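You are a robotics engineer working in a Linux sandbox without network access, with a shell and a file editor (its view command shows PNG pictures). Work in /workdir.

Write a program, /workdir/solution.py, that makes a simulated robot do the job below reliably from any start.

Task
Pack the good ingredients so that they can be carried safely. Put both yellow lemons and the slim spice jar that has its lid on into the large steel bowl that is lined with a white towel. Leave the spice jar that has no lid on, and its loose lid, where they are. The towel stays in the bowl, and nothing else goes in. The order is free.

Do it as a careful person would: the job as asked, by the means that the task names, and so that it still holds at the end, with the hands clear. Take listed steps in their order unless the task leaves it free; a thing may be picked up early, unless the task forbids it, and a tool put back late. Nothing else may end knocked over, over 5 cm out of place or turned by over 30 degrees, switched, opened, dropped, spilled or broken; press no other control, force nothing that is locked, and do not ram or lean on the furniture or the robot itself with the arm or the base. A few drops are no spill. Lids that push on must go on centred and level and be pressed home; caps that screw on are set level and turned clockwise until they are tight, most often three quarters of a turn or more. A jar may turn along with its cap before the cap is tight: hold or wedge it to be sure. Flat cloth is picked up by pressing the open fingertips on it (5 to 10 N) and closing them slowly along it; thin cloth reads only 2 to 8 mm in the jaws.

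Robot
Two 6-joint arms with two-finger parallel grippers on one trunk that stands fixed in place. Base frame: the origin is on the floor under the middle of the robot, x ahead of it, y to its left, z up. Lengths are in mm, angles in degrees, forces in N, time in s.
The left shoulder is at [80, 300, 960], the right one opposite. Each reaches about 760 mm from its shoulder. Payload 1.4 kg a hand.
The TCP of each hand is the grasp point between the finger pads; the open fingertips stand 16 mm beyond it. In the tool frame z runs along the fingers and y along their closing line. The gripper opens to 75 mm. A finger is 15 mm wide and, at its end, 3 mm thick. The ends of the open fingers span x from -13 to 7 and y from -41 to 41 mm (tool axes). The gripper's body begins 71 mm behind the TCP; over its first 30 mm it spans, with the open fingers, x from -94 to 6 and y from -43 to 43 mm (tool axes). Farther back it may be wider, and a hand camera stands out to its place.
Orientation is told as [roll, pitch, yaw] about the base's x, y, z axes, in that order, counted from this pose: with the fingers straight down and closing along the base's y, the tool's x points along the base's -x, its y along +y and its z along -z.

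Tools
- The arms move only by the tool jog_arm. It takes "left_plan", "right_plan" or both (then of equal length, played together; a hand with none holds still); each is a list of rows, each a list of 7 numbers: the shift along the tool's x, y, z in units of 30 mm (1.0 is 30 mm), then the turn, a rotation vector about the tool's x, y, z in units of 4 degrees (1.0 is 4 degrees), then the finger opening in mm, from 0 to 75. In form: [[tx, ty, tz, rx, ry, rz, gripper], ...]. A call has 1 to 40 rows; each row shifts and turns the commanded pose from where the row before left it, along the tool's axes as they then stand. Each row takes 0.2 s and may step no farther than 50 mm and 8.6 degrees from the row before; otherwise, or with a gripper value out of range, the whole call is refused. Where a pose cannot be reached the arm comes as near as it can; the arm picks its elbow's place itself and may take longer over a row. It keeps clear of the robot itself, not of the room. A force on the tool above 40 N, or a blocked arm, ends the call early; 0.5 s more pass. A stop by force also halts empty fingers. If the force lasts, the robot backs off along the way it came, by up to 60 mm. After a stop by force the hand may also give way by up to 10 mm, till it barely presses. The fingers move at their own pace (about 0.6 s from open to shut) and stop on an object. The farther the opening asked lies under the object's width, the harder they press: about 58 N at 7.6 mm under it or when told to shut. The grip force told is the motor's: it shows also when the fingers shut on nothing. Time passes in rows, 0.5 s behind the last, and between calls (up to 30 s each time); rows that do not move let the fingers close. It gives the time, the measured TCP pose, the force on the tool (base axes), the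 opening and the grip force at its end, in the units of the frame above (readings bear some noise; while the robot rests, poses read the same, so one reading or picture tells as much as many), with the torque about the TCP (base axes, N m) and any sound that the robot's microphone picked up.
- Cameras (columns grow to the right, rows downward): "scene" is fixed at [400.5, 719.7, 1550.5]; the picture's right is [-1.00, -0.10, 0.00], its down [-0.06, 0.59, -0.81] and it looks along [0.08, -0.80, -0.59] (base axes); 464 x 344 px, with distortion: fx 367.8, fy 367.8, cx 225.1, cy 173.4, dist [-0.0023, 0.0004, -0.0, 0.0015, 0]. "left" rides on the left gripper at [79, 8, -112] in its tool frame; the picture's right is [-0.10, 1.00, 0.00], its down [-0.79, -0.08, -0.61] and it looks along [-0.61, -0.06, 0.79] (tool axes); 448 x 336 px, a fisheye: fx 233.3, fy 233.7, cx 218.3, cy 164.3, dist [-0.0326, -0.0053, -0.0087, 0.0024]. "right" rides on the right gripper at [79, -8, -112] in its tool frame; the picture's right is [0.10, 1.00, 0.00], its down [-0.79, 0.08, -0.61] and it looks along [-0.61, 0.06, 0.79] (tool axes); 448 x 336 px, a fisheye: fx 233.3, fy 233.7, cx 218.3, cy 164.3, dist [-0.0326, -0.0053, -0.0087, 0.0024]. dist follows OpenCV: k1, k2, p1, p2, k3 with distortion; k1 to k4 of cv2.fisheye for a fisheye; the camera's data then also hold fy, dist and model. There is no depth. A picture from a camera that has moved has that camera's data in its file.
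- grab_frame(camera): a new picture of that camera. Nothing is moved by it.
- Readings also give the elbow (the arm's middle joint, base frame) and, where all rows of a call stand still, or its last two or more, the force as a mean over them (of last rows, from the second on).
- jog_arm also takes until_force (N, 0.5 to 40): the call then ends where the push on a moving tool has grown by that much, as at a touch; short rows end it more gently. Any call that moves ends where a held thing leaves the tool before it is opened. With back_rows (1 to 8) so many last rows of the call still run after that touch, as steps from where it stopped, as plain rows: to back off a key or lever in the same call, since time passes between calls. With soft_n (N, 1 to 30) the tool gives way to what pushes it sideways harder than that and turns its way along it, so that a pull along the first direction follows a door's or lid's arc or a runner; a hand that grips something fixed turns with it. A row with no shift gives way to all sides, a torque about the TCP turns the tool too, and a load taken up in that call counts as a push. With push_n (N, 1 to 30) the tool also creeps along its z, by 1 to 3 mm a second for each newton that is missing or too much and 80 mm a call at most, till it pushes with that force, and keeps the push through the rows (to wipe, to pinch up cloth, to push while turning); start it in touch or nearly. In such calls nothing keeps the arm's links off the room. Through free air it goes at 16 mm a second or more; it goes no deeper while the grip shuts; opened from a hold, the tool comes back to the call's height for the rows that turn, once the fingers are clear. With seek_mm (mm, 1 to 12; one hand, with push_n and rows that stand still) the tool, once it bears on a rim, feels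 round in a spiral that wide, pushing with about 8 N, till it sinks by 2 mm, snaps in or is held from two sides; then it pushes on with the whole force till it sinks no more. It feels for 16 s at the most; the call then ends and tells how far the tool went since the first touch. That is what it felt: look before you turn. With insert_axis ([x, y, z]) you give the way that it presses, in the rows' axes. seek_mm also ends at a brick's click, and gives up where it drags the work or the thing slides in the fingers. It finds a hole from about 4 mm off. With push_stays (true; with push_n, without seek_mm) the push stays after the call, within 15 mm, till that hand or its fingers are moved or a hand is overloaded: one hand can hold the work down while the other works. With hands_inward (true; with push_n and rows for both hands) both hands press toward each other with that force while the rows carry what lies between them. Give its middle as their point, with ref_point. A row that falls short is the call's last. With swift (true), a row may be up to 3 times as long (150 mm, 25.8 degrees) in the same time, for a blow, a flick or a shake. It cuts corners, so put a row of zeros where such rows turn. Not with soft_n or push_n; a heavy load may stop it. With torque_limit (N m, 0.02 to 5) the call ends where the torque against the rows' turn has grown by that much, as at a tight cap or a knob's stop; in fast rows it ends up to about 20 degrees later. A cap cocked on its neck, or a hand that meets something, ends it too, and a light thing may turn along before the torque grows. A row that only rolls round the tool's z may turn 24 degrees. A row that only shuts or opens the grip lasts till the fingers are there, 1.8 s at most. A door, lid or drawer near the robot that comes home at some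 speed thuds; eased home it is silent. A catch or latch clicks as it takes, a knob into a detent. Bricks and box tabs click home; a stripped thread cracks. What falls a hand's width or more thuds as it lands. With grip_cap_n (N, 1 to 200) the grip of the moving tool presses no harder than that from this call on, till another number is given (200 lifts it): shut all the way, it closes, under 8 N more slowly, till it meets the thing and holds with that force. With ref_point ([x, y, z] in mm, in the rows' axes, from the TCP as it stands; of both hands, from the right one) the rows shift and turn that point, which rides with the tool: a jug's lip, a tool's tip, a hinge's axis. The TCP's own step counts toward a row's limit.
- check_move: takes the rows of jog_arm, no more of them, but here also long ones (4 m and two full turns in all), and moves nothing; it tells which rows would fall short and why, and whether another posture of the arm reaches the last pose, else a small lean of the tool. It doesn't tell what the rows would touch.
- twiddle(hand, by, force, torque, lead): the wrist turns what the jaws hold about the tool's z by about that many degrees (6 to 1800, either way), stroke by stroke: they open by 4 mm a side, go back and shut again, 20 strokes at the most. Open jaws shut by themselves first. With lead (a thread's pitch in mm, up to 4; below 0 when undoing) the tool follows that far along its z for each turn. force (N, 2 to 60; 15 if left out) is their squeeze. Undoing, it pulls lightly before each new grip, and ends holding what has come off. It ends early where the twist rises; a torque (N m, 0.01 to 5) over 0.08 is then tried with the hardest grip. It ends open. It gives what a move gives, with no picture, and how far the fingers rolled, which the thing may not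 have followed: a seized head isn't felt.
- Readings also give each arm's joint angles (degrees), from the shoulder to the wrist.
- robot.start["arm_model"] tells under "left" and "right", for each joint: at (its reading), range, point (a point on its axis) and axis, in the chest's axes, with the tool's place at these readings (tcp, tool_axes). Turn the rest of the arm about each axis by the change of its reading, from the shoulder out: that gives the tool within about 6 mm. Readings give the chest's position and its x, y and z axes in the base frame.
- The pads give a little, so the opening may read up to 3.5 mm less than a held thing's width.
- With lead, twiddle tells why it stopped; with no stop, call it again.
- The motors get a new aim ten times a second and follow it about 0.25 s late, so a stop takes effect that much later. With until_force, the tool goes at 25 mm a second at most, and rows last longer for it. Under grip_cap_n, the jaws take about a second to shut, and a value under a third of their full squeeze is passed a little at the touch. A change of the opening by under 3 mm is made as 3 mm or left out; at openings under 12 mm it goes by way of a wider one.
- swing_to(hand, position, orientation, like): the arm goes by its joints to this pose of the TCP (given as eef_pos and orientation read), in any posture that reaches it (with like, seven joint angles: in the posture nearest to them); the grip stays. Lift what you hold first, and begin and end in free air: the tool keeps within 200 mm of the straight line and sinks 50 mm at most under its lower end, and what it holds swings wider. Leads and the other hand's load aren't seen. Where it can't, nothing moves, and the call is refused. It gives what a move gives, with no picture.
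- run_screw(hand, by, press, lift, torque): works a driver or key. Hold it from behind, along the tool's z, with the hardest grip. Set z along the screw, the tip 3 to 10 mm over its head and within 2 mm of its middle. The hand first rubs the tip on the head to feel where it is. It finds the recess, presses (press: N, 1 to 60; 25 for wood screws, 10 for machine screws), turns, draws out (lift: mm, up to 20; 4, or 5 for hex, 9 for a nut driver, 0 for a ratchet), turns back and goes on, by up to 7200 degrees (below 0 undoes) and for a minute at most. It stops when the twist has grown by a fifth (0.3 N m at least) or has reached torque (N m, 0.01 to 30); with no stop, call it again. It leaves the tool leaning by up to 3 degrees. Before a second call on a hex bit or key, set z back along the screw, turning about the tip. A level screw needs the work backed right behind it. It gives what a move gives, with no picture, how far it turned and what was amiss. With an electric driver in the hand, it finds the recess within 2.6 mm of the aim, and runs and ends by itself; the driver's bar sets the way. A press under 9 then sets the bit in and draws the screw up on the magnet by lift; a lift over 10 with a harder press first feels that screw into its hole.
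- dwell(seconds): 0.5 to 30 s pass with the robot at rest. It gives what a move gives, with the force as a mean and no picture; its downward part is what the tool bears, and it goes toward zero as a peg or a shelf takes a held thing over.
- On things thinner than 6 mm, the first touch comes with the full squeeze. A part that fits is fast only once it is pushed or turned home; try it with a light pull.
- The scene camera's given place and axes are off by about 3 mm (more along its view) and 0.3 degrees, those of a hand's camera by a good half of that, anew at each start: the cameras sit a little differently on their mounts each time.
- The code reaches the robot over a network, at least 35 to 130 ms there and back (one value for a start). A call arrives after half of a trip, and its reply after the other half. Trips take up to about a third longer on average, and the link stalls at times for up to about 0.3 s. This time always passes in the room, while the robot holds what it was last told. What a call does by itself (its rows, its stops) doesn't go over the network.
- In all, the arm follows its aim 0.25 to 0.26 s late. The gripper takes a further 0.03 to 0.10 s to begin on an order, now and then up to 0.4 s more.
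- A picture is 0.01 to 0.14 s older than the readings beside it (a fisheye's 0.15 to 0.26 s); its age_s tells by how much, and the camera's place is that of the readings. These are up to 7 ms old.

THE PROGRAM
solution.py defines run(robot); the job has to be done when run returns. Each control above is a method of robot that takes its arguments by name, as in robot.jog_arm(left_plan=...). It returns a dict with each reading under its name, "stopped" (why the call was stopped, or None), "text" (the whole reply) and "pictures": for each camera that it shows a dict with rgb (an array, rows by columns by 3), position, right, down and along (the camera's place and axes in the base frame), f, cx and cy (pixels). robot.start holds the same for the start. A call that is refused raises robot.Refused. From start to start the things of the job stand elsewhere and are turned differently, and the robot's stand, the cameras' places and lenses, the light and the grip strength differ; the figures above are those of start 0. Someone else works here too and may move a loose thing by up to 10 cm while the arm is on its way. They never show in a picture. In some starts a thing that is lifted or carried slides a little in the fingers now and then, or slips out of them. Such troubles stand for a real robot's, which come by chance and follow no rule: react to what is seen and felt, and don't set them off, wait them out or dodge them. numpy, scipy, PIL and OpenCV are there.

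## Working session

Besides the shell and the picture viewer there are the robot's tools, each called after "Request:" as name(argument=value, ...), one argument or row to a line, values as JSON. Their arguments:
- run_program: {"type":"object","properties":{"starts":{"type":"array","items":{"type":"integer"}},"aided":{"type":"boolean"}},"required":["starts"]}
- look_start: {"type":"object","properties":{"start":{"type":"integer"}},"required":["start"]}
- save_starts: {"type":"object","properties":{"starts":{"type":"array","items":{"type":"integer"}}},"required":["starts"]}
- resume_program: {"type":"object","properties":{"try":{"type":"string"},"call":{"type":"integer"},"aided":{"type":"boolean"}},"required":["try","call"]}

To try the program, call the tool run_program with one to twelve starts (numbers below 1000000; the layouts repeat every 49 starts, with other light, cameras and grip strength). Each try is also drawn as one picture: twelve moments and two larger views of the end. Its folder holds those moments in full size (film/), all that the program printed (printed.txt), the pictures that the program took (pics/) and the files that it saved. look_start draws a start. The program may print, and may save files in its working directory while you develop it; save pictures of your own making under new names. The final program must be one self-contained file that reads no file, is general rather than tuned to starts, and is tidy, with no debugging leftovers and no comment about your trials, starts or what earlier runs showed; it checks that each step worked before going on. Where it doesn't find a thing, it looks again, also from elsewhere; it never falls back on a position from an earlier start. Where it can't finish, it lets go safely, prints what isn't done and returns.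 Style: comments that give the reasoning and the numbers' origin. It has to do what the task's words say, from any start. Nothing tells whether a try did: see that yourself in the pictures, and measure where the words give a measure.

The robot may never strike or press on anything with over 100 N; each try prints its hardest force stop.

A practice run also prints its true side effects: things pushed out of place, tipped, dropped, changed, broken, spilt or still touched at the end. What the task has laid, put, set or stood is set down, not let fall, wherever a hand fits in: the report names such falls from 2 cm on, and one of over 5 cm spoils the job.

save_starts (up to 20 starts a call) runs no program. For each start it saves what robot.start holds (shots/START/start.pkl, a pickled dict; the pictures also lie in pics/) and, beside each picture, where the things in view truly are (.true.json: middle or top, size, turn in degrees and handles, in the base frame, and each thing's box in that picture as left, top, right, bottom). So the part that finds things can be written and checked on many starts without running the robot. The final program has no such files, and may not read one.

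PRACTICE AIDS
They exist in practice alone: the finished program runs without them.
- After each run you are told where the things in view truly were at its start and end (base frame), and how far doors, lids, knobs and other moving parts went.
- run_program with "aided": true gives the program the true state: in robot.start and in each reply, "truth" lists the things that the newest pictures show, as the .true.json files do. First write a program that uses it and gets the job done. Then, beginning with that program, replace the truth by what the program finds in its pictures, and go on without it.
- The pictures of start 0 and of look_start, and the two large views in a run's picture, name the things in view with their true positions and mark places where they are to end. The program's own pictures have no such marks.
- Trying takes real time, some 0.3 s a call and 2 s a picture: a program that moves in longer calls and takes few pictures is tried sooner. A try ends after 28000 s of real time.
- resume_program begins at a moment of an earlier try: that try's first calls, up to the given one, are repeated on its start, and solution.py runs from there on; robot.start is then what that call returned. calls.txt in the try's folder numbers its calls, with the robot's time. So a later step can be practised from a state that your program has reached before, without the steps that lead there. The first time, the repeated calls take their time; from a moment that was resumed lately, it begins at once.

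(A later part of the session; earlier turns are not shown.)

```bash
cd /workdir; ls; ls src dev; wc -l src/*.py; cat src/build.sh; cat src/p3.py
```

```text
__pycache__
dev
pics
runs
shots
solution.py
src
start0
view
dev:
a1.py
a2.py
a3.py
a4.py
a5.py
a6.py
a7.py
b1.py
b2.py
b3.py
b4.py
b5.py
base.py
c1.py
c2.py
c3.py
c4.py
c5.py
c6.py
c7.py
d1.py
d2.py
d3.py
d4.py
d5.py
d6.py
e1.py
e2.py
f1.py
f2.py
f3.py
f4.py
f5.py
g1.py
g2.py
g3.py
g4.py
geo.py
keep
kin.py
mont.py
plan.py
rel.sh
st.py
surveys.pkl
tr.py
trp.py
v1.py
v2.py
v3.py
v4.py
v5.py
v6.py
vis0.py
vis1.py

src:
build.sh
dbg.py
inj.py
p1.py
p2.py
p3.py
p4.py
   41 src/dbg.py
   42 src/inj.py
  206 src/p1.py
  486 src/p2.py
  203 src/p3.py
  488 src/p4.py
 1466 total
#!/bin/bash
cd /workdir/src
if [ "$1" = final ]; then cat p1.py p2.py p3.py p4.py | grep -v '#DBG' > ../solution.py
elif [ "$1" = inject ]; then (cat p1.py p2.py p3.py p4.py dbg.py; echo "MODE = '$2'.split(','); SEED = ${3:-0}"; cat inj.py) > ../solution.py
else cat p1.py p2.py p3.py p4.py dbg.py > ../solution.py; fi
python3 -m py_compile ../solution.py && wc -l ../solution.py
# ---------------------------------------------------------------- planning

GRIP_POINT = np.array([-5.0, 0.0, -2.0])  # the middle of the pads, in the tool frame
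STAND_OFF = 90.0  # back along the fingers: the camera has the whole thing in view
WITHDRAW = 30.0  # back along the fingers after letting go: the tips are past the thing's middle
# Hand and load travel above this height: the rim, 20 that a loaded hand hangs lower than
# it reads, 15 for the joints' play, and as much again to spare.
CARRY_Z = RIM_Z + 60
# From the rim: a lemon's middle comes to rest 70 below it, and has 20 to go at most from here.
SETTLED, LOW_ENOUGH = -70.0, -50.0

Grasp = namedtuple("Grasp", "pose cost")
# Taken from the rim's middle. leeway: how much lower the hand may feel its way.
Release = namedtuple("Release", "tcp axes leeway load")


def orientations(side, point, headings, leans, rolls):
    """Tool axes for all combinations; headings count from the shoulder's bearing to a point."""
    return tool_axes(*grid(bearing(side, point) + headings, leans, rolls).T)


def clearance(middles, radii, bowl, things):
    """Least gap from each set of balls to the bowl's outside and to the things."""
    out, over = across(middles, bowl) - RIM_RADIUS, middles[..., 2] - bowl[2]
    gap = np.where((out > 0) & (over > 0), np.hypot(out, over), np.maximum(out, over))
    for thing in things:
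        for *middle, radius in thing.balls():
            gap = np.minimum(gap, np.linalg.norm(middles - middle, axis=-1) - radius)
    return (gap - radii).min(-1)


def plan_grasp(side, thing, bowl, others, failed, settled=None):
    """The best way for this arm to take a thing, or None. The hand shuns the poses in which it
    has `failed`, and keeps the axes `settled` unless others are clearly better. Costs are about
    1 for a trifle and 50 for a real risk."""
    others = [other for other in others if not other.overlaps(thing)]
    standing = thing.axis[2] > 0.7
    if thing.kind == "lemon":
        # Closing fingers turn a lemon straight; at 50 degrees askew it still fits between them.
        most_skew, best_lean, ground, grips = 50, 20, -LEMON_RADIUS, [(0, 0), (5, 0), (5, 6)]
    elif standing:
        # Taken at this lean, the jar lies level when the hand is rolled over in the bowl.
        most_skew, best_lean, ground, grips = 3, 55, -JAR_HALF, [(5, 0), (16, 0)]
    else:
        most_skew, best_lean, ground, grips = 15, 20, -JAR_RADIUS, [(6, 0), (6, 4)]
    ground += thing.centre[2]

    axes = orientations(side, thing.centre, np.arange(-90, 91, 6), np.arange(0, 71, 2.5),
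                        np.arange(-180, 180, 5))
    cost = np.zeros(len(axes))
    if settled is not None:
        cost = np.r_[0, 4 + 0.02 * angle_between(axes, settled)**2]
        axes = np.concatenate([settled[None], axes])
    skew = np.degrees(np.arcsin(np.abs(axes[:, :, 1] @ thing.axis).clip(0, 1)))
    slope = np.degrees(np.arcsin(np.abs(axes[:, 2, 1]).clip(0, 1)))  # of the closing line
    lean = np.degrees(np.arccos(-axes[:, 2, 2].clip(-1, 1)))
    cost += 0.02 * skew**2 + 0.04 * slope**2
    cost += (0.016 if standing else 0.004) * (lean - best_lean)**2
    for pose in failed:
        cost += 15 * np.exp(-(angle_between(axes, pose.axes) / 15)**2)
    keep = (skew < most_skew) & (slope < 28)
    axes, cost = axes[keep], cost[keep]

    hand = hand_balls(OPEN)
    tips, palm = hand[:, 2] > -5, hand[:, 2] < -60
    best = None
    for higher, farther_out in grips:
        tcp = thing.centre + higher * UP - axes @ (GRIP_POINT + [0, 0, farther_out])
        ok = reachable(side, tcp, axes) & reachable(side, tcp - STAND_OFF * axes[:, :, 2], axes)
        if not ok.any():
            continue
        tcp, ways = tcp[ok], axes[ok]
        middles = carried(hand, tcp, ways)
        # A fingertip may come near the counter and the palm near the thing: both are aimed by eye.
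        gaps = [(middles[..., 2] - hand[:, 3] - ground + 12 * tips).min(1),
                clearance(middles[:, palm], hand[palm, 3], bowl, [thing]) + 12]
        gaps += [clearance(middles - back * ways[:, None, :, 2], hand[:, 3], bowl, others)
                 for back in (0, STAND_OFF / 2, STAND_OFF)]
        gap = np.min(gaps, 0)
        joints, stretch = joints_for(side, tcp, ways)
        total = (cost[ok] + 0.06 * np.maximum(25 - gap, 0)**2 + 3 * np.maximum(8 - gap, 0)
                 + 0.02 * np.maximum(stretch - STRETCH + 20, 0)**2
                 + 0.06 * np.maximum(np.abs(joints[:, 3]) - 76, 0)**2 + 0.0005 * joints[:, 5]**2
                 + higher - grips[0][0] + farther_out)
        k = np.where(gap > -5, total, np.inf).argmin()  # balls are a little fuller than the parts
        if gap[k] > -5 and (best is None or total[k] < best.cost):
            best = Grasp(Pose(tcp[k], ways[k]), total[k])
            DBG_PLAN[:] = [round(float(v)) for v in (gap[k], skew[keep][ok][k], slope[keep][ok][k], lean[keep][ok][k], stretch[k], joints[k, 5], higher, farther_out, total[k])]  #DBG
    return best


def rest_height(points, radii, packed):
    """How low the middles of balls can sink from above at these places. All is taken from the
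    rim's middle, and all that lies outside the bowl counts as high as the rim."""
    out = np.hypot(points[..., 0], points[..., 1])
    on_wall = -(WALL_DEPTH - radii) * np.sqrt(np.maximum(1 - (out / (WALL_RADIUS - radii))**2, 0))
    on_rim = np.sqrt(np.maximum(radii**2 - np.maximum(WALL_RADIUS - out, 0)**2, 0))
    height = np.maximum(on_wall + on_rim, BOWL_FLOOR - BOWL_HEIGHT + radii)
    for x, y, z, radius in packed:
        room = (radii + radius)**2 - (points[..., 0] - x)**2 - (points[..., 1] - y)**2
        height = np.where(room > 0, np.maximum(height, z + np.sqrt(np.abs(room))), height)
    return height


def as_read(fit, tcp, axes):
    """The pose that the arm reads when its hand truly is at this place from the rim's middle."""
    return Pose(fit.bowl + tcp - fit.rise * UP, fit.tilt.T @ axes)


def plan_release(side, load, opening, fit, packed, blocked):
    """Where the hand can bring its load lowest in the bowl, or None. `blocked` are places
    of the load's middle below which it did not get."""
    filled = np.vstack([np.zeros((0, 4))] + [thing.balls() for thing in packed])
    hand = hand_balls(opening)
    hand = hand[hand[:, 2] > -160]
    hand = np.vstack([hand, hand[hand[:, 2] < -45] - [0, 0, WITHDRAW, 0]])  # and on its way out

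    def judge(tries):
        """Those within reach, the best first, and the release for that one. A try is the
        hand's heading, lean and roll, then x and y of the load's middle."""
        axes = tool_axes(bearing(side, fit.bowl) + tries[:, 0], *tries[:, 1:3].T)
        middle = axes @ load.centre
        tcp = np.c_[tries[:, 3:] - middle[:, :2], np.zeros(len(tries))]
        keep = reachable(side, *as_read(fit, tcp - 70 * UP, axes))
        tries, axes, middle, tcp = tries[keep], axes[keep], middle[keep], tcp[keep]

        def stop(balls, margin):
            """The TCP's height when the first of these balls comes within `margin` of something.
            Packed things give way, so the margin is meant for the bowl alone."""
            points = np.float32(carried(balls, tcp, axes))
            near = filled - [0, 0, 0, 0.7 * margin]
            heights = rest_height(points, np.float32(balls[:, 3] + margin), near)
            return (heights - points[..., 2]).max(1)

        load_stop, hand_stop, wary_stop = stop(load.balls(), TOWEL), stop(hand, 7), stop(hand, 17)
        for place in blocked:
            near = across(tcp + middle, place) < 28
            load_stop[near] = np.maximum(load_stop, place[2] - middle[:, 2])[near]
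        tcp[:, 2] = np.maximum(load_stop, hand_stop)
        drop = np.maximum(hand_stop - load_stop, 0) + 0.5 * np.maximum(wary_stop - tcp[:, 2], 0)
        cost = tcp[:, 2] + middle[:, 2] + 1.2 * drop + 0.002 * tries[:, 0]**2
        if load.kind == "jar":
            cost += 30 * (axes @ load.axis)[:, 2]**2  # laid level, it has nowhere to topple
        order = np.argsort(cost)
        order = order[reachable(side, *as_read(fit, tcp, axes), spare=4)[order]]
        if not len(order):
            return None, None
        k = order[0]
        DBG_PLAN[:] = [round(float(v)) for v in (*tries[k, 3:], *tries[k, :3], RIM_Z + tcp[k, 2], RIM_Z + load_stop[k], RIM_Z + hand_stop[k], RIM_Z + wary_stop[k], cost[k])]  #DBG
        leeway = min(tcp[k, 2] - hand_stop[k] + 4, 22)
        return tries[order], Release(tcp[k], axes[k], leeway, load.moved(tcp[k], axes[k]))

    # Only with the hand rolled sideways does its camera pass over the rim and see into the bowl.
    angles = grid(np.arange(-40, 41, 10), np.arange(15, 64, 3), np.r_[-140:-59:10, 60:141:10])
    spots = np.vstack([radius * level(np.arange(0, 360, 360 / count))[:, :2]
                       for radius, count in ((0, 1), (18, 6), (36, 12), (50, 16), (64, 16))])
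    tries, release = judge(np.c_[np.repeat(angles, len(spots), 0), np.tile(spots, (len(angles), 1))])
    # At the end of the arm's reach, one step of that grid costs 10 in height: search in between.
    noise = np.random.default_rng(0).normal
    for spread in (0.5, 0.25):
        if release and release.load.centre[2] > LOW_ENOUGH:
            scatter = spread * noise(size=(3000, 5)) * [10, 3, 10, 15, 15]
            tries, release = judge(np.r_[tries[:20], np.resize(tries[:20], (3000, 5)) + scatter])
    return release


def plan_lookout(side, bowl, roll_sign):
    """A pose from which the hand's camera looks steeply into the bowl, past the fingertips."""
    camera = np.array([79.0, 0.0, -112.0])
    axes = orientations(side, bowl, np.arange(-30, 31, 10), np.arange(15, 76, 2.5),
                        roll_sign * np.arange(40, 131, 10))
    # The bowl belongs in the middle of the picture's part above the fingers; one that is too
    # far off for that is seen more to the side, with the hand leaning out over it.
    for aside in (0, 0.2, 0.4, 0.6):
        sight = unit(np.array([-0.28, roll_sign * aside, 0.96]))
        tcp = bowl - 70 * UP - axes @ (camera + 330 * sight)
        ok = reachable(side, tcp, axes, spare=10) & (lowest(hand_balls(OPEN), tcp, axes) > CARRY_Z)
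        k = np.where(ok, (axes @ sight)[:, 2], np.inf).argmin()
        DBG_PLAN[:] = [aside, round(float(np.degrees(np.arcsin(-(axes @ sight)[k, 2]))))]  #DBG
        if ok[k]:
            return Pose(tcp[k], axes[k])
    return None


def above(side, pose, balls, height):
    """The pose moved straight up until these balls clear a height. Where the arm can't do
    that, the hand leans or draws in as little as it takes."""
    lean, draw = grid(np.arange(-20.0, 41, 1), [0, 15, 30, 60]).T
    axes = turn(pitch_axis(side, pose), lean) @ pose.axes
    tcp = pose.tcp - draw[:, None] * level(bearing(side, pose.tcp))
    tcp += np.maximum(height - lowest(balls, tcp, axes), 0)[:, None] * UP
    k = (np.abs(lean) + 0.6 * draw + 1000 * ~reachable(side, tcp, axes, spare=5)).argmin()
    return Pose(tcp[k], axes[k])


def swung(side, pose, way):
    """The pose after the shoulder alone has raised it by this much."""
    joints = joints_for(side, *pose)[0]
    joints[1] -= np.degrees(way / (across(pose.tcp, shoulder(side)) - SHOULDER_OUT))
    return chain(side, joints)


DBG_PLAN = []  #DBG
```

```bash
cd /workdir; cat src/p1.py; cat src/p4.py; cat dev/g3.py dev/g4.py
```

```text
"""Pack both lemons and the closed spice jar into the towel-lined steel bowl.

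Each round looks over the counter, takes one thing under the eye of the hand's camera,
lowers it into the bowl until it touches, lets go and looks into the bowl.

The arms are soft, and a hand truly lies some degrees and millimetres off its reading.
So every move is measured from where the hand has got to, and the last stretch to a
thing or into the bowl is aimed with that hand's own camera, which shares the error.

Lengths are in mm, angles in degrees, places in the base frame unless said otherwise.
"""
import copy
import time
from collections import Counter, namedtuple

import cv2
import numpy as np
from scipy import ndimage
from scipy.spatial.transform import Rotation

# ---------------------------------------------------------------- things and their sizes

WANTED = Counter(lemon=2, jar=1)
UP = np.array([0.0, 0.0, 1.0])
COUNTER_Z = 875.0
WORK_AREA = np.array([[280.0, -650.0], [900.0, 650.0]])  # the counter, as far as arms reach
SHARED_X, SHARED_SPAN = 530.0, 250  # middle and radius of its part that both arms reach into

# The bowl is 125 high and 256 across; inside it is half an ellipsoid with a flat floor.
# Its place is always given by the middle of its rim.
BOWL_HEIGHT, RIM_RADIUS, BOWL_FLOOR = 125.0, 128.0, 4.0
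WALL_RADIUS, WALL_DEPTH = 123.0, 135.0
RIM_Z = COUNTER_Z + BOWL_HEIGHT
TOWEL = 12.0  # what the crumpled towel keeps of its thickness under a load

# A lemon is 85 x 57, a jar 100 x 43, a lid 18 x 39. For clearances each is a row of balls:
# (place along its axis, radius).
LEMON_RADIUS, LEMON_HALF, JAR_RADIUS, JAR_HALF = 28.7, 38.0, 21.5, 50.0
LID_RADIUS, LID_HALF, LID_PLACE = 19.5, 9.0, 44.0
LABEL_HALF, LABEL_PLACE = 23.0, -17.0
JAR_BALLS = [(t, 23.5) for t in (-32, -16, 0, 18, 35)]
BALLS = {"lemon": [(-24, 19), (-11, 27), (0, 29), (11, 27), (24, 19)], "jar": JAR_BALLS,
         "open jar": JAR_BALLS, "loose lid": [(0, 20)]}
HEADINGS = np.arange(0.0, 180.0, 6.0)  # the ways a lemon is tried lying


def unit(v):
    return v / (np.linalg.norm(v, axis=-1, keepdims=True) + 1e-12)


def turn(axis, degrees):
    """Rotation matrices about one axis, for one angle or an array of them."""
    return Rotation.from_rotvec(np.multiply.outer(degrees, axis), degrees=True).as_matrix()


def level(degrees):
    """Level unit vectors with these headings."""
    a = np.radians(degrees)
    return np.stack([np.cos(a), np.sin(a), 0 * a], -1)


def grid(*values):
    return np.stack(np.meshgrid(*values, indexing="ij"), -1).reshape(-1, len(values))


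def across(a, b):
    """Distance seen from above."""
    return np.linalg.norm((a - b)[..., :2], axis=-1)


class Thing:
    """A thing's kind, middle and long axis (for a jar: toward its lid)."""

    def __init__(self, kind, centre, axis, doubt=0.0, heading_misfit=None):
        self.kind, self.centre, self.axis = kind, centre, axis
        self.doubt = doubt  # likely error of the place: the surest sighting counts
        self.heading_misfit = heading_misfit  # a lemon's misfit for each of HEADINGS

    def balls(self):
        return np.array([[*(self.centre + t * self.axis), r] for t, r in BALLS[self.kind]])

    def overlaps(self, other):
        """Whether the two reach so deep into each other that they must be one thing."""
        own, others = self.balls()[:, None], other.balls()
        apart = np.linalg.norm(own[..., :3] - others[:, :3], axis=2)
        return bool((apart < 0.7 * (own[..., 3] + others[:, 3])).any())

    def add_heading(self, misfit):
        """A lemon seen end-on looks round; each further view narrows its heading down."""
        self.heading_misfit = self.heading_misfit + misfit
        self.axis = level(HEADINGS[self.heading_misfit.argmin()])

    def moved(self, shift, rotation=np.eye(3)):
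        """The thing turned about the origin, then shifted."""
        other = copy.copy(self)
        other.centre, other.axis = rotation @ self.centre + shift, rotation @ self.axis
        return other


# ---------------------------------------------------------------- the arm and the hand

SIGN = {"left": 1, "right": -1}
X, Y = np.eye(3)[:2]
FINGERS_DOWN = np.diag([-1.0, 1.0, -1.0])  # the tool's axes at orientation [0, 0, 0]
OPEN = 75.0

# Link lengths and joint ranges as robot.start["arm_model"] gives them. The third of the
# seven joint readings is always zero and is left out.
SHOULDER, SHOULDER_OUT = np.array([60.0, 300.0, 960.0]), 20.0
UPPER_ARM, FOREARM, FOREARM_BEND, WRIST, HAND, HAND_ASIDE = 264.0, 252.2, 13.8, 74.0, 166.3, 44.0
JOINT_RANGE = np.array([[-148, 173], [-88, 118], [2, 175], [-88, 88], [2, 178], [-118, 118]])
JOINT_SPARE = 4.0  # soft joints need some travel beyond the pose that they are to hold
STRETCH = UPPER_ARM + FOREARM - 6  # shoulder to wrist; a straight elbow can't be steered

Pose = namedtuple("Pose", "tcp axes")  # axes: the tool's x, y and z as columns


def shoulder(side):
    return SHOULDER * [1, SIGN[side], 1]


def bearing(side, point):
    """Heading from the shoulder to a point."""
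    x, y, _ = point - shoulder(side)
    return np.degrees(np.arctan2(y, x))


def tool_axes(heading, lean, roll):
    """Fingers that lean from straight down toward a heading, rolled about themselves."""
    return turn(UP, heading) @ turn(-Y, lean) @ FINGERS_DOWN @ turn(UP, roll)


def joints_for(side, tcp, axes):
    """Joint angles (elbow up) and shoulder-to-wrist distance, for one pose or many."""
    sign, x, y, z = SIGN[side], axes[..., 0], axes[..., 1], axes[..., 2]
    wrist = tcp - HAND * z - HAND_ASIDE * x - shoulder(side)
    heading = np.arctan2(wrist[..., 1], wrist[..., 0])
    c, s = np.cos(heading), np.sin(heading)
    sideways = np.arcsin(np.clip(z[..., 1] * c - z[..., 0] * s, -1, 1))
    pitch = np.arctan2(z[..., 0] * c + z[..., 1] * s, z[..., 2]) % (2 * np.pi)
    out = np.hypot(wrist[..., 0], wrist[..., 1]) - SHOULDER_OUT - WRIST * np.sin(pitch)
    rise = wrist[..., 2] - WRIST * np.cos(pitch)
    stretch = np.hypot(out, rise)
    elbow = np.arccos(np.clip(
        (stretch**2 - UPPER_ARM**2 - FOREARM**2) / (2 * UPPER_ARM * FOREARM), -1, 1))
    lift = np.arctan2(out, rise) - np.arctan2(FOREARM * np.sin(elbow),
                                              UPPER_ARM + FOREARM * np.cos(elbow))
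    normal = np.stack([-np.cos(pitch) * c, -np.cos(pitch) * s, np.sin(pitch)], -1)
    roll = np.arctan2((y * normal).sum(-1), -(x * normal).sum(-1))
    angles = np.stack([-sign * heading, lift, elbow, pitch - lift - elbow,
                       sign * sideways, -sign * roll], -1)
    return np.degrees(angles) + [0, 0, FOREARM_BEND, -FOREARM_BEND, 90, 0], stretch


def chain(side, joints):
    """The tool's pose at these joint angles."""
    sign = SIGN[side]
    axes = turn(UP, -sign * joints[0])
    upper = axes @ turn(Y, joints[1])
    fore = upper @ turn(Y, joints[2] - FOREARM_BEND)
    link = fore @ turn(Y, joints[3] + FOREARM_BEND)
    tool = link @ turn(X, -sign * (joints[4] - 90)) @ turn(UP, -sign * joints[5])
    elbow = shoulder(side) + SHOULDER_OUT * axes[:, 0] + UPPER_ARM * upper[:, 2]
    wrist = elbow + FOREARM * fore[:, 2]
    return Pose(wrist + WRIST * link[:, 2] + tool @ [HAND_ASIDE, 0, HAND], tool)


def reachable(side, tcp, axes, spare=0.0):
    joints, stretch = joints_for(side, tcp, axes)
    inside = (joints > JOINT_RANGE[:, 0] + JOINT_SPARE) & (joints < JOINT_RANGE[:, 1] - JOINT_SPARE)
    return inside.all(-1) & (stretch < STRETCH - spare)


def pitch_axis(side, pose):
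    """The shoulder's level axis; a positive turn about it raises the hand."""
    return level(-SIGN[side] * joints_for(side, *pose)[0][0] - 90)


def hand_balls(opening):
    """The hand as balls (x, y, z, radius) in the tool frame, after the gripper's stated
    extents and its look: wedge-shaped fingers, a plate, the motor, the camera's stalk."""
    finger = [(3, 1.5, 14, 2), (-8, 1.5, 14, 2), (1, 2, 0, 4), (-18, 2, 0, 4), (0, 7, -20, 6),
              (-36, 5, -20, 6), (0, 13, -38, 6), (-30, 12, -38, 6), (-60, 6, -38, 6),
              (0, 19, -54, 6), (-30, 18, -54, 6), (-58, 14, -54, 6), (-82, 6, -52, 6)]
    balls = [(x, s * (opening / 2 + y), z, r) for s in (-1, 1) for x, y, z, r in finger]
    balls += [(x, y, -70, 10) for x in (-84, -57, -31, -4) for y in (-33, 0, 33)]
    balls += [(-82, y, -90, 12) for y in (-12, 12)]
    balls += [(-44, 0, z, 30) for z in (-100, -125, -150, -175, -205, -240)]
    balls += [(x, 0, -117, 7) for x in (0, 20, 40, 60)] + [(84, 0, -119, 21)]
    return np.array(balls, float)


def carried(balls, tcp, axes):
    """Middles of tool-frame balls in the base frame, for one pose or many."""
    return np.einsum("...ij,mj->...mi", axes, balls[:, :3]) + tcp[..., None, :]


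def lowest(balls, tcp, axes):
    return (carried(balls, tcp, axes)[..., 2] - balls[:, 3]).min(-1)


def angle_between(axes, other):
    trace = np.einsum("...ij,...ij->...", axes, other)
    return np.degrees(np.arccos(np.clip((trace - 1) / 2, -1, 1)))


# ---------------------------------------------------------------- moving

# What the opening reads on each thing, from its narrowest to its widest; the pads give 3.5.
HELD_WIDTH = {"lemon": (44, 72), "jar": (33, 50)}


class Setback(Exception):
    """A step did not work; the job goes on with a fresh look."""


class Arm:
    """One arm. `load` is what it holds, as a Thing in the tool frame."""

    def __init__(self, robot, side):
        self.robot, self.side = robot, side
        self.grip, self.load = OPEN, None
        self.source = None  # the pose in which the load was taken
        self.read(robot.start)

    def read(self, reply):
        turned = Rotation.from_euler("xyz", reply[self.side + "_orientation"], degrees=True)
        self.pose = Pose(np.array(reply[self.side + "_eef_pos"]), turned.as_matrix() @ FINGERS_DOWN)
        self.opening = reply[self.side + "_opening"]

    def take(self, thing):
        tcp, axes = self.pose
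        self.load = thing.moved(-axes.T @ tcp, axes.T)
        self.load.centre[1] = 0  # the fingers have centred it

    def holds(self):
        least, most = HELD_WIDTH[self.load.kind]
        return least < self.opening < most

    def balls(self):
        hand = hand_balls(OPEN)
        return hand if self.load is None else np.vstack([hand, self.load.balls()])

    def play(self, rows, **options):
        for first in range(0, len(rows), 40):
            plan = [[*map(float, row), float(self.grip)] for row in rows[first:first + 40]]
            reply = self.robot.jog_arm(**{self.side + "_plan": plan}, **options)
            self.read(reply)
            if reply["stopped"]:
                raise Setback(f"the {self.side} arm was stopped: {reply['stopped']}")

    def move(self, poses, step=30.0):
        """Goes through the poses with all joints moving evenly, `step` mm a row at most."""
        rows, last = [], self.pose
        for pose in poses:
            start, end = (joints_for(self.side, *p)[0] for p in (last, pose))
            count = 1 + int(max(np.linalg.norm(pose.tcp - last.tcp) / step,
                                np.abs(end - start).max() / 6))
            for share in np.arange(1, count + 1) / count:
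                goal = chain(self.side, start + share * (end - start))
                shift = last.axes.T @ (goal.tcp - last.tcp)
                twist = Rotation.from_matrix(last.axes.T @ goal.axes).as_rotvec(degrees=True)
                parts = 1 + int(max(np.linalg.norm(shift) / 45, np.linalg.norm(twist) / 8))
                for k in range(parts):
                    done = Rotation.from_rotvec(twist * k / parts, degrees=True).as_matrix()
                    rows.append([*(done.T @ shift / parts / 30), *(twist / parts / 4)])
                last = goal
        self.play(rows)

    def reach(self, poses, tolerance, step=30.0):
        """Like move, then makes up for what the joints' friction has swallowed."""
        self.move(poses, step)
        for _ in range(4):
            if (np.linalg.norm(poses[-1].tcp - self.pose.tcp) < tolerance
                    and angle_between(poses[-1].axes, self.pose.axes) < 1 + tolerance / 3):
                break
            self.move(poses[-1:], min(step, 10))
        note("reach", self.side, _, poses[-1].tcp, self.pose.tcp - poses[-1].tcp, angle_between(poses[-1].axes, self.pose.axes))  #DBG

    def fingers(self, opening, **options):
        self.grip = opening
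        self.play([[0] * 6] * 2, **options)

    def way_up(self, pose):
        """Poses from this one up to carrying height."""
        heights = np.linspace(lowest(self.balls(), *pose), CARRY_Z, 5)[1:]
        return [above(self.side, pose, self.balls(), height) for height in heights]

    def rise(self):
        if lowest(self.balls(), *self.pose) < CARRY_Z - 12:
            self.reach(self.way_up(self.pose), 12, step=20)
        if lowest(self.balls(), *self.pose) < CARRY_Z - 25:
            raise Setback(f"the {self.side} hand did not come up")

    def travel(self, pose, tolerance):
        """Up, across above everything on the counter, and down to the pose."""
        self.rise()
        down = self.way_up(pose)[::-1]
        start, end = (joints_for(self.side, *p)[0] for p in (self.pose, down[0]))
        count = 1 + int(np.abs(end - start).max() / 20)
        over = [above(self.side, chain(self.side, start + k / count * (end - start)),
                      self.balls(), CARRY_Z) for k in range(1, count)]
        if lowest(self.balls(), *pose) > CARRY_Z - 12:
            self.reach(over + [pose], tolerance)
        else:
            self.reach(over + down[:1], 15)
            self.reach(down[1:] + [pose], tolerance, step=20)

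    def lower(self, expected, lowest_z):
        """Sinks until something bears the hand or the TCP is down at lowest_z. The force reading
        is too rough for a light bowl, but the soft arm falls behind its command at a touch, by
        2 mm for each newton. With one joint moving, the free lag wavers by up to 6 mm; so above
        the expected height it takes twice that, which also nudges a lemon out of the way."""
        self.move([swung(self.side, self.pose, -40)], step=15)  # takes up the shoulder's play
        lag = [0.0]
        while self.pose.tcp[2] > lowest_z + 2:
            goal = swung(self.side, self.pose, -7)
            self.move([goal])
            lag.append(lag[-1] + self.pose.tcp[2] - goal.tcp[2])
            if lag[-1] - np.median(lag[-11:]) > (12 if self.pose.tcp[2] > expected + 6 else 6.5):
                break
        note("lower", self.side, self.pose.tcp, expected, lowest_z, np.array(lag))  #DBG


# ---------------------------------------------------------------- the job

GRIP_FORCE = {"lemon": 35.0, "jar": 50.0}  # many times their weight, and leaves no mark
CLEAR_SLIDE = {"lemon": 10, "jar": 20}  # less than this may be the camera's error
# Stand-offs at which the camera aims anew. Nearer than 50 the hand shades the jar's lid.
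LOOKS = {"lemon": (STAND_OFF, 50, 22), "jar": (STAND_OFF, 50)}
< truncated lines 331-403 >
...number, *[(t.kind, t.centre, t.axis, round(t.doubt)) for t in self.things])  #DBG

    def failures_at(self, thing):
        return [pose for pose in self.failures if across(pose.tcp, thing.centre) < 40]

    def choose(self):
        """The arm, thing and grasp to go on with, or None."""
        options = []
        for thing in self.things:
            failed = self.failures_at(thing)
            # Even if the bowl seems to hold all of its kind, it is worth one close look.
            tries = 1 if self.seen[thing.kind] == WANTED[thing.kind] else TRIES
            if thing.kind not in WANTED or len(failed) >= tries:
                continue
            # More than 60 over the middle, an arm would run into the hand that waits there.
            grasps = [(plan_grasp(side, thing, self.bowl, self.things, failed), arm)
                      for side, arm in self.arms.items() if SIGN[side] * thing.centre[1] > -60]
            grasps = [(grasp, arm) for grasp, arm in grasps if grasp]
            if not grasps:
                continue
            grasp, arm = min(grasps, key=lambda pair: pair[0].cost)
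            # The jar goes first: it is in the way where it stands, and it packs best underneath.
            # Then comes the arm that is farther from the bowl, since it has fewer places to choose.
            rank = (max(grasp.cost, 30) + 80 * len(failed) - 60 * (thing.kind == "jar")
                    - 0.5 * across(self.bowl, shoulder(arm.side)))
            options.append((rank, arm, thing, grasp))
        return min(options, key=lambda option: option[0])[1:] if options else None

    def sight(self, arm, thing):
        """The thing as this hand's camera sees it now, and all else that it sees."""
        view = self.look(arm.side)
        seen = find_on_counter([view], self.bowl)
        note("sight", arm.side, *[(t.kind, t.centre, t.axis, round(t.doubt)) for t in seen])  #DBG
        # Someone may have moved it by 100, and each sighting may be 30 off.
        same = [t for t in seen if t.kind == thing.kind and across(t.centre, thing.centre) < 160]
        seen = [t for t in seen if t not in same]
        if thing.kind == "jar" and thing.axis[2] == 0:
            same = follow_jar(view, thing) or same
            note("follow", *[(t.centre, t.axis, s) for t, s in DBG_FITS])  #DBG
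        if not same:
            raise Setback(f"the {thing.kind} is no longer where it was seen")
        return min(same, key=lambda t: across(t.centre, thing.centre)), seen

    def approach(self, arm, thing, grasp):
        """Brings the open fingers round the thing; returns it as last seen."""
        def backed(distance):
            return Pose(grasp.pose.tcp - distance * grasp.pose.axes[:, 2], grasp.pose.axes)

        stand_offs = LOOKS[thing.kind] + (0,)
        surveyed = [other for other in self.things if other is not thing]
        arm.travel(backed(STAND_OFF), 6)
        stage, last, corrections = 0, thing, 0
        for _ in range(14):
            now, seen = self.sight(arm, last)
            others = surveyed + [new for new in seen if not any(map(new.overlaps, surveyed))]
            # Up to 35 mm are the hand's own error; more means that the thing has been moved.
            moved = (np.linalg.norm(now.centre - last.centre) > (35 if last is thing else 22)
                     or (now.kind == "jar" and now.axis @ last.axis < 0.85))
            if now.kind == "lemon" and not moved:
                now.add_heading(0.6 * last.heading_misfit)
            last, settled = now, grasp.pose.axes
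            grasp = plan_grasp(arm.side, now, self.bowl, others, self.failures_at(thing),
                               None if moved else settled)
            note("grasp", stage, moved, DBG_PLAN, now.axis)  #DBG
            if grasp is None:
                raise Setback(f"the {arm.side} hand has no clear way to the {thing.kind}")
            if moved or angle_between(grasp.pose.axes, settled) > (35 if stage == 0 else 12):
                arm.travel(backed(STAND_OFF), 6)
                stage = 0
                continue
            # The open fingers have 9 mm to spare on each side of a lemon.
            aside = abs((arm.pose.tcp - grasp.pose.tcp) @ grasp.pose.axes[:, 1])
            if aside > (18 if stage == 0 else 5) and corrections < 3:
                corrections += 1
            else:
                stage += 1
            arm.reach([backed(stand_offs[stage])], 3, step=10)
            if stand_offs[stage] == 0:
                return now
        raise Setback(f"the hand did not get round the {thing.kind}")

    def pick(self, arm, thing, grasp):
        try:
            arm.take(self.approach(arm, thing, grasp))
            arm.source = arm.pose
            arm.fingers(0, grip_cap_n=GRIP_FORCE[thing.kind])
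            note("closed", arm.opening)  #DBG
            if not arm.holds():
                raise Setback(f"the {arm.side} hand has missed the {thing.kind}")
        except Setback:
            self.failures.append(grasp.pose)
            raise
        arm.rise()
        if self.has_slid(arm, self.look(arm.side)):
            arm.rise()

    def has_slid(self, arm, view):
        """Checks the load by the opening and by eye, and notes its new place if it has slid."""
        if not arm.holds():
            raise Setback(f"the {arm.load.kind} has left the {arm.side} hand")
        held = arm.load.moved(*arm.pose)
        if held.kind == "jar":
            seen = jar_in_hand(view, held, arm.pose)
        else:
            seen = lemon_in_hand(view, held)
        note("in hand", arm.opening, arm.pose.axes.T @ (seen.centre - held.centre), DBG_FITS[:1] if held.kind == "jar" else "")  #DBG
        if np.linalg.norm(seen.centre - held.centre) < CLEAR_SLIDE[held.kind]:
            return False
        arm.take(seen)
        return True

    def aim(self, arm, release, fit):
        """Hovers over the release pose as this hand's camera sees the bowl, until two looks agree.
        Returns the last fit of the rim (None if it didn't show) and whether they did."""
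        goal = as_read(fit, release.tcp, release.axes)
        for attempt in range(4):
            hover = goal
            while lowest(arm.balls(), *hover) < CARRY_Z:
                hover = swung(arm.side, hover, 5)
            arm.travel(hover, 4)
            view = self.look(arm.side)
            if self.has_slid(arm, view):
                return fit, False
            fit = find_rim(view, arm.pose.tcp, fit.bowl)
            note("aim", fit and (fit.bowl, Rotation.from_matrix(fit.tilt).as_rotvec(degrees=True), fit.rise), DBG_Y[:2])  #DBG
            if fit is None:
                break
            before, goal = goal, as_read(fit, release.tcp, release.axes)
            if not reachable(arm.side, *goal, spare=-4):
                break
            if attempt and across(goal.tcp, before.tcp) < 4 + attempt:
                return fit, True
        return fit, False

    def place(self, arm):
        """Sets the load down in the bowl and draws the hand out; tells whether it did."""
        blocked, fit = [], None
        opening = min(OPEN, arm.opening + 18)
        for attempt in range(7):
            # Until the camera has told better: a loaded hand hangs about 10 lower than it reads.
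            fit = fit or RimFit(self.bowl, np.eye(3), -10.0)
            release = plan_release(arm.side, arm.load, opening, fit, self.packed, blocked)
            note("release", DBG_PLAN)  #DBG
            if release is None:
                return False
            fit, steady = self.aim(arm, release, fit)
            if fit is None:
                # Either the bowl has been moved, or too little of it shows from there.
                arm.travel(viewpoint(arm.side, 0), 15)
                if not self.find_bowl([self.look("scene"), self.look(arm.side)]):
                    blocked.append(release.load.centre + 30 * UP)
            if not steady:
                continue
            height = as_read(fit, release.tcp, release.axes).tcp[2]
            arm.lower(height, height - release.leeway)
            short = arm.pose.tcp[2] - height
            load = release.load.moved(short * UP)
            if short > 12 and load.centre[2] > LOW_ENOUGH and attempt < 5:
                # It bears on something, from which it would roll down. Is there a lower place?
                blocked.append(load.centre)
                other = plan_release(arm.side, arm.load, opening, fit, self.packed, blocked)
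                note("short", short, load.centre, DBG_PLAN)  #DBG
                if other and other.load.centre[2] < load.centre[2] - 10:
                    arm.rise()
                    continue
            if load.centre[2] > -5:
                raise Setback(f"the {load.kind} did not get below the rim")
            self.bowl = fit.bowl
            self.packed.append(load.moved(min(SETTLED - load.centre[2], 0) * UP))
            self.let_go(arm, opening)
            return True
        return False

    def let_go(self, arm, opening):
        """Opens and slides the fingers out backward, so that the lower one lifts nothing."""
        arm.load = None
        snap(arm.side, "down")  #DBG
        arm.fingers(opening)
        snap(arm.side, "open")  #DBG
        tcp, axes = arm.pose
        # On the turn from down to up, the shoulder's friction swallows the first 15 mm.
        arm.move([Pose(tcp + 15 * UP - WITHDRAW * axes[:, 2], axes)], step=8)
        note("withdrawn", arm.pose.tcp - tcp)  #DBG
        arm.rise()

    def put_back(self, arm):
        """Sets the load down where it came from."""
        arm.travel(Pose(arm.source.tcp + 50 * UP, arm.source.axes), 6)
        arm.lower(arm.source.tcp[2] + 30, arm.source.tcp[2] - 5)
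        self.let_go(arm, OPEN)

    def inspect(self, arm, roll_sign):
        """Looks into the bowl and notes what lies where."""
        pose = plan_lookout(arm.side, self.bowl, roll_sign)
        if pose is None:
            return
        arm.grip = OPEN
        arm.travel(pose, 15)
        fit = find_rim(self.look(arm.side), arm.pose.tcp, self.bowl)
        if fit is None:
            raise Setback("the bowl is no longer where it was seen")
        lemons, lids = find_in_bowl(fit.view, fit.bowl)
        self.seen = Counter(lemon=len(lemons), jar=len(lids)) & WANTED
        self.confirmed |= self.seen
        hidden = [t for t in self.packed if t.kind == "lemon"]
        for lemon in lemons[:len(hidden)]:
            hidden.remove(min(hidden, key=lambda t: across(t.centre, lemon.centre)))
        jars = [t for t in self.packed if t.kind == "jar"][-1:]
        if lids:
            # A jar keeps the heading that it was laid down with; one that fell in points outward.
            axis = unit((jars[0].axis if jars else lids[0]) * [1, 1, 0])
            jars = [Thing("jar", lids[0] - LID_PLACE * axis - 5 * UP, axis)]
        self.packed = lemons + hidden + jars
        note("inspect", fit.bowl, len(lemons), len(lids), *[(t.kind, t.centre + [0, 0, 1000], t.axis) for t in self.packed])  #DBG

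    def recover(self):
        """After a setback: frees a hand that has lost its load, and brings both up."""
        for arm in self.arms.values():
            if arm.load is not None:
                arm.read(self.robot.dwell(seconds=1.0))  # jaws that have lost it are still closing
                if not arm.holds():
                    opening, arm.load = HELD_WIDTH[arm.load.kind][1], None
                    arm.fingers(opening)  # shut, they might pinch the towel
                    arm.rise()
                    self.inspect(arm, SIGN[arm.side])  # it may have fallen in
            arm.rise()

    def missing(self):
        return WANTED - self.confirmed

    def pack(self, arm):
        if self.place(arm):
            roll = joints_for(arm.side, *arm.pose)[0][5]
            self.inspect(arm, -SIGN[arm.side] * np.sign(roll))
        else:
            self.failures.append(arm.source)
            self.put_back(arm)

    def next_step(self):
        """Packs one thing or searches for it; tells whether there is more to do."""
        self.recover()
        for arm in self.arms.values():
            if arm.load is not None:
                self.pack(arm)
                return True
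        if self.searches == len(VIEWPOINTS):
            return False
        self.go_home()
        self.searches += 1
        self.survey(self.searches - 1)
        choice = self.choose()
        if choice:
            self.searches = 0
            self.pick(*choice)
            self.pack(choice[0])
        elif self.missing():
            # What isn't on the counter may lie hidden in the bowl: look in from a new side.
            side = ("left", "right")[self.searches % 2]
            self.inspect(self.arms[side], (-1) ** (self.searches // 2))
        return bool(choice or self.missing())

    def work(self):
        for _ in range(ROUNDS):
            try:
                if not self.next_step():
                    return
            except (Setback, self.robot.Refused) as trouble:
                print(f"Setback: {trouble}")

    def finish(self):
        """Leaves the hands empty and clear, and says how the job stands."""
        for _ in range(TRIES):
            try:
                self.recover()
                for arm in self.arms.values():
                    if arm.load is not None:
                        self.put_back(arm)
                self.go_home()
                break
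            except (Setback, self.robot.Refused) as trouble:
                print(f"Setback while clearing the hands: {trouble}")
        missing = ", ".join(f"{count} {kind}" for kind, count in self.missing().items())
        print(f"Not done. Not seen in the bowl: {missing}." if missing
              else "Done: both lemons and the closed jar were seen in the bowl.")


def run(robot):
    job = Job(robot)
    try:
        job.work()
    finally:
        job.finish()
from v6 import *
for bx,by in ((530,0),(580,0),(580,-100),(630,0),(630,-50),(680,0),(680,-50),(730,0)):
    bowl=np.array([bx,by,1000.]); print(bx,by,[(plan_lookout(s,bowl,r) is not None and DBG_PLAN[:]) for s in SIGN for r in(-1,1)])
from v6 import *
camera = np.array([79.0, 0.0, -112.0])
for bx,by in ((630,-50),(680,0),(680,-50),(730,0)):
  bowl=np.array([bx,by,1000.]); side='left'; print(bx,by)
  for roll_sign in (1,):
    axes = orientations(side, bowl, np.arange(-30, 31, 10), np.arange(15, 86, 2.5), roll_sign * np.arange(40, 131, 10))
    for d in (330,360,400):
      s=f'  {d}'
      for aside in (-0.6,-0.4,-0.2,0, 0.2, 0.4, 0.6):
        sight = unit(np.array([-0.28, roll_sign * aside, 0.96]))
        tcp = bowl - 70 * UP - axes @ (camera + d * sight)
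        ok = reachable(side, tcp, axes, spare=10) & (lowest(hand_balls(OPEN), tcp, axes) > CARRY_Z)
        k = np.where(ok, (axes @ sight)[:, 2], np.inf).argmin()
        s+=f" {aside:+.1f}:{np.degrees(np.arcsin(-(axes @ sight)[k, 2])):.0f}" if ok[k] else f' {aside:+.1f}:--'
      print(s)
```

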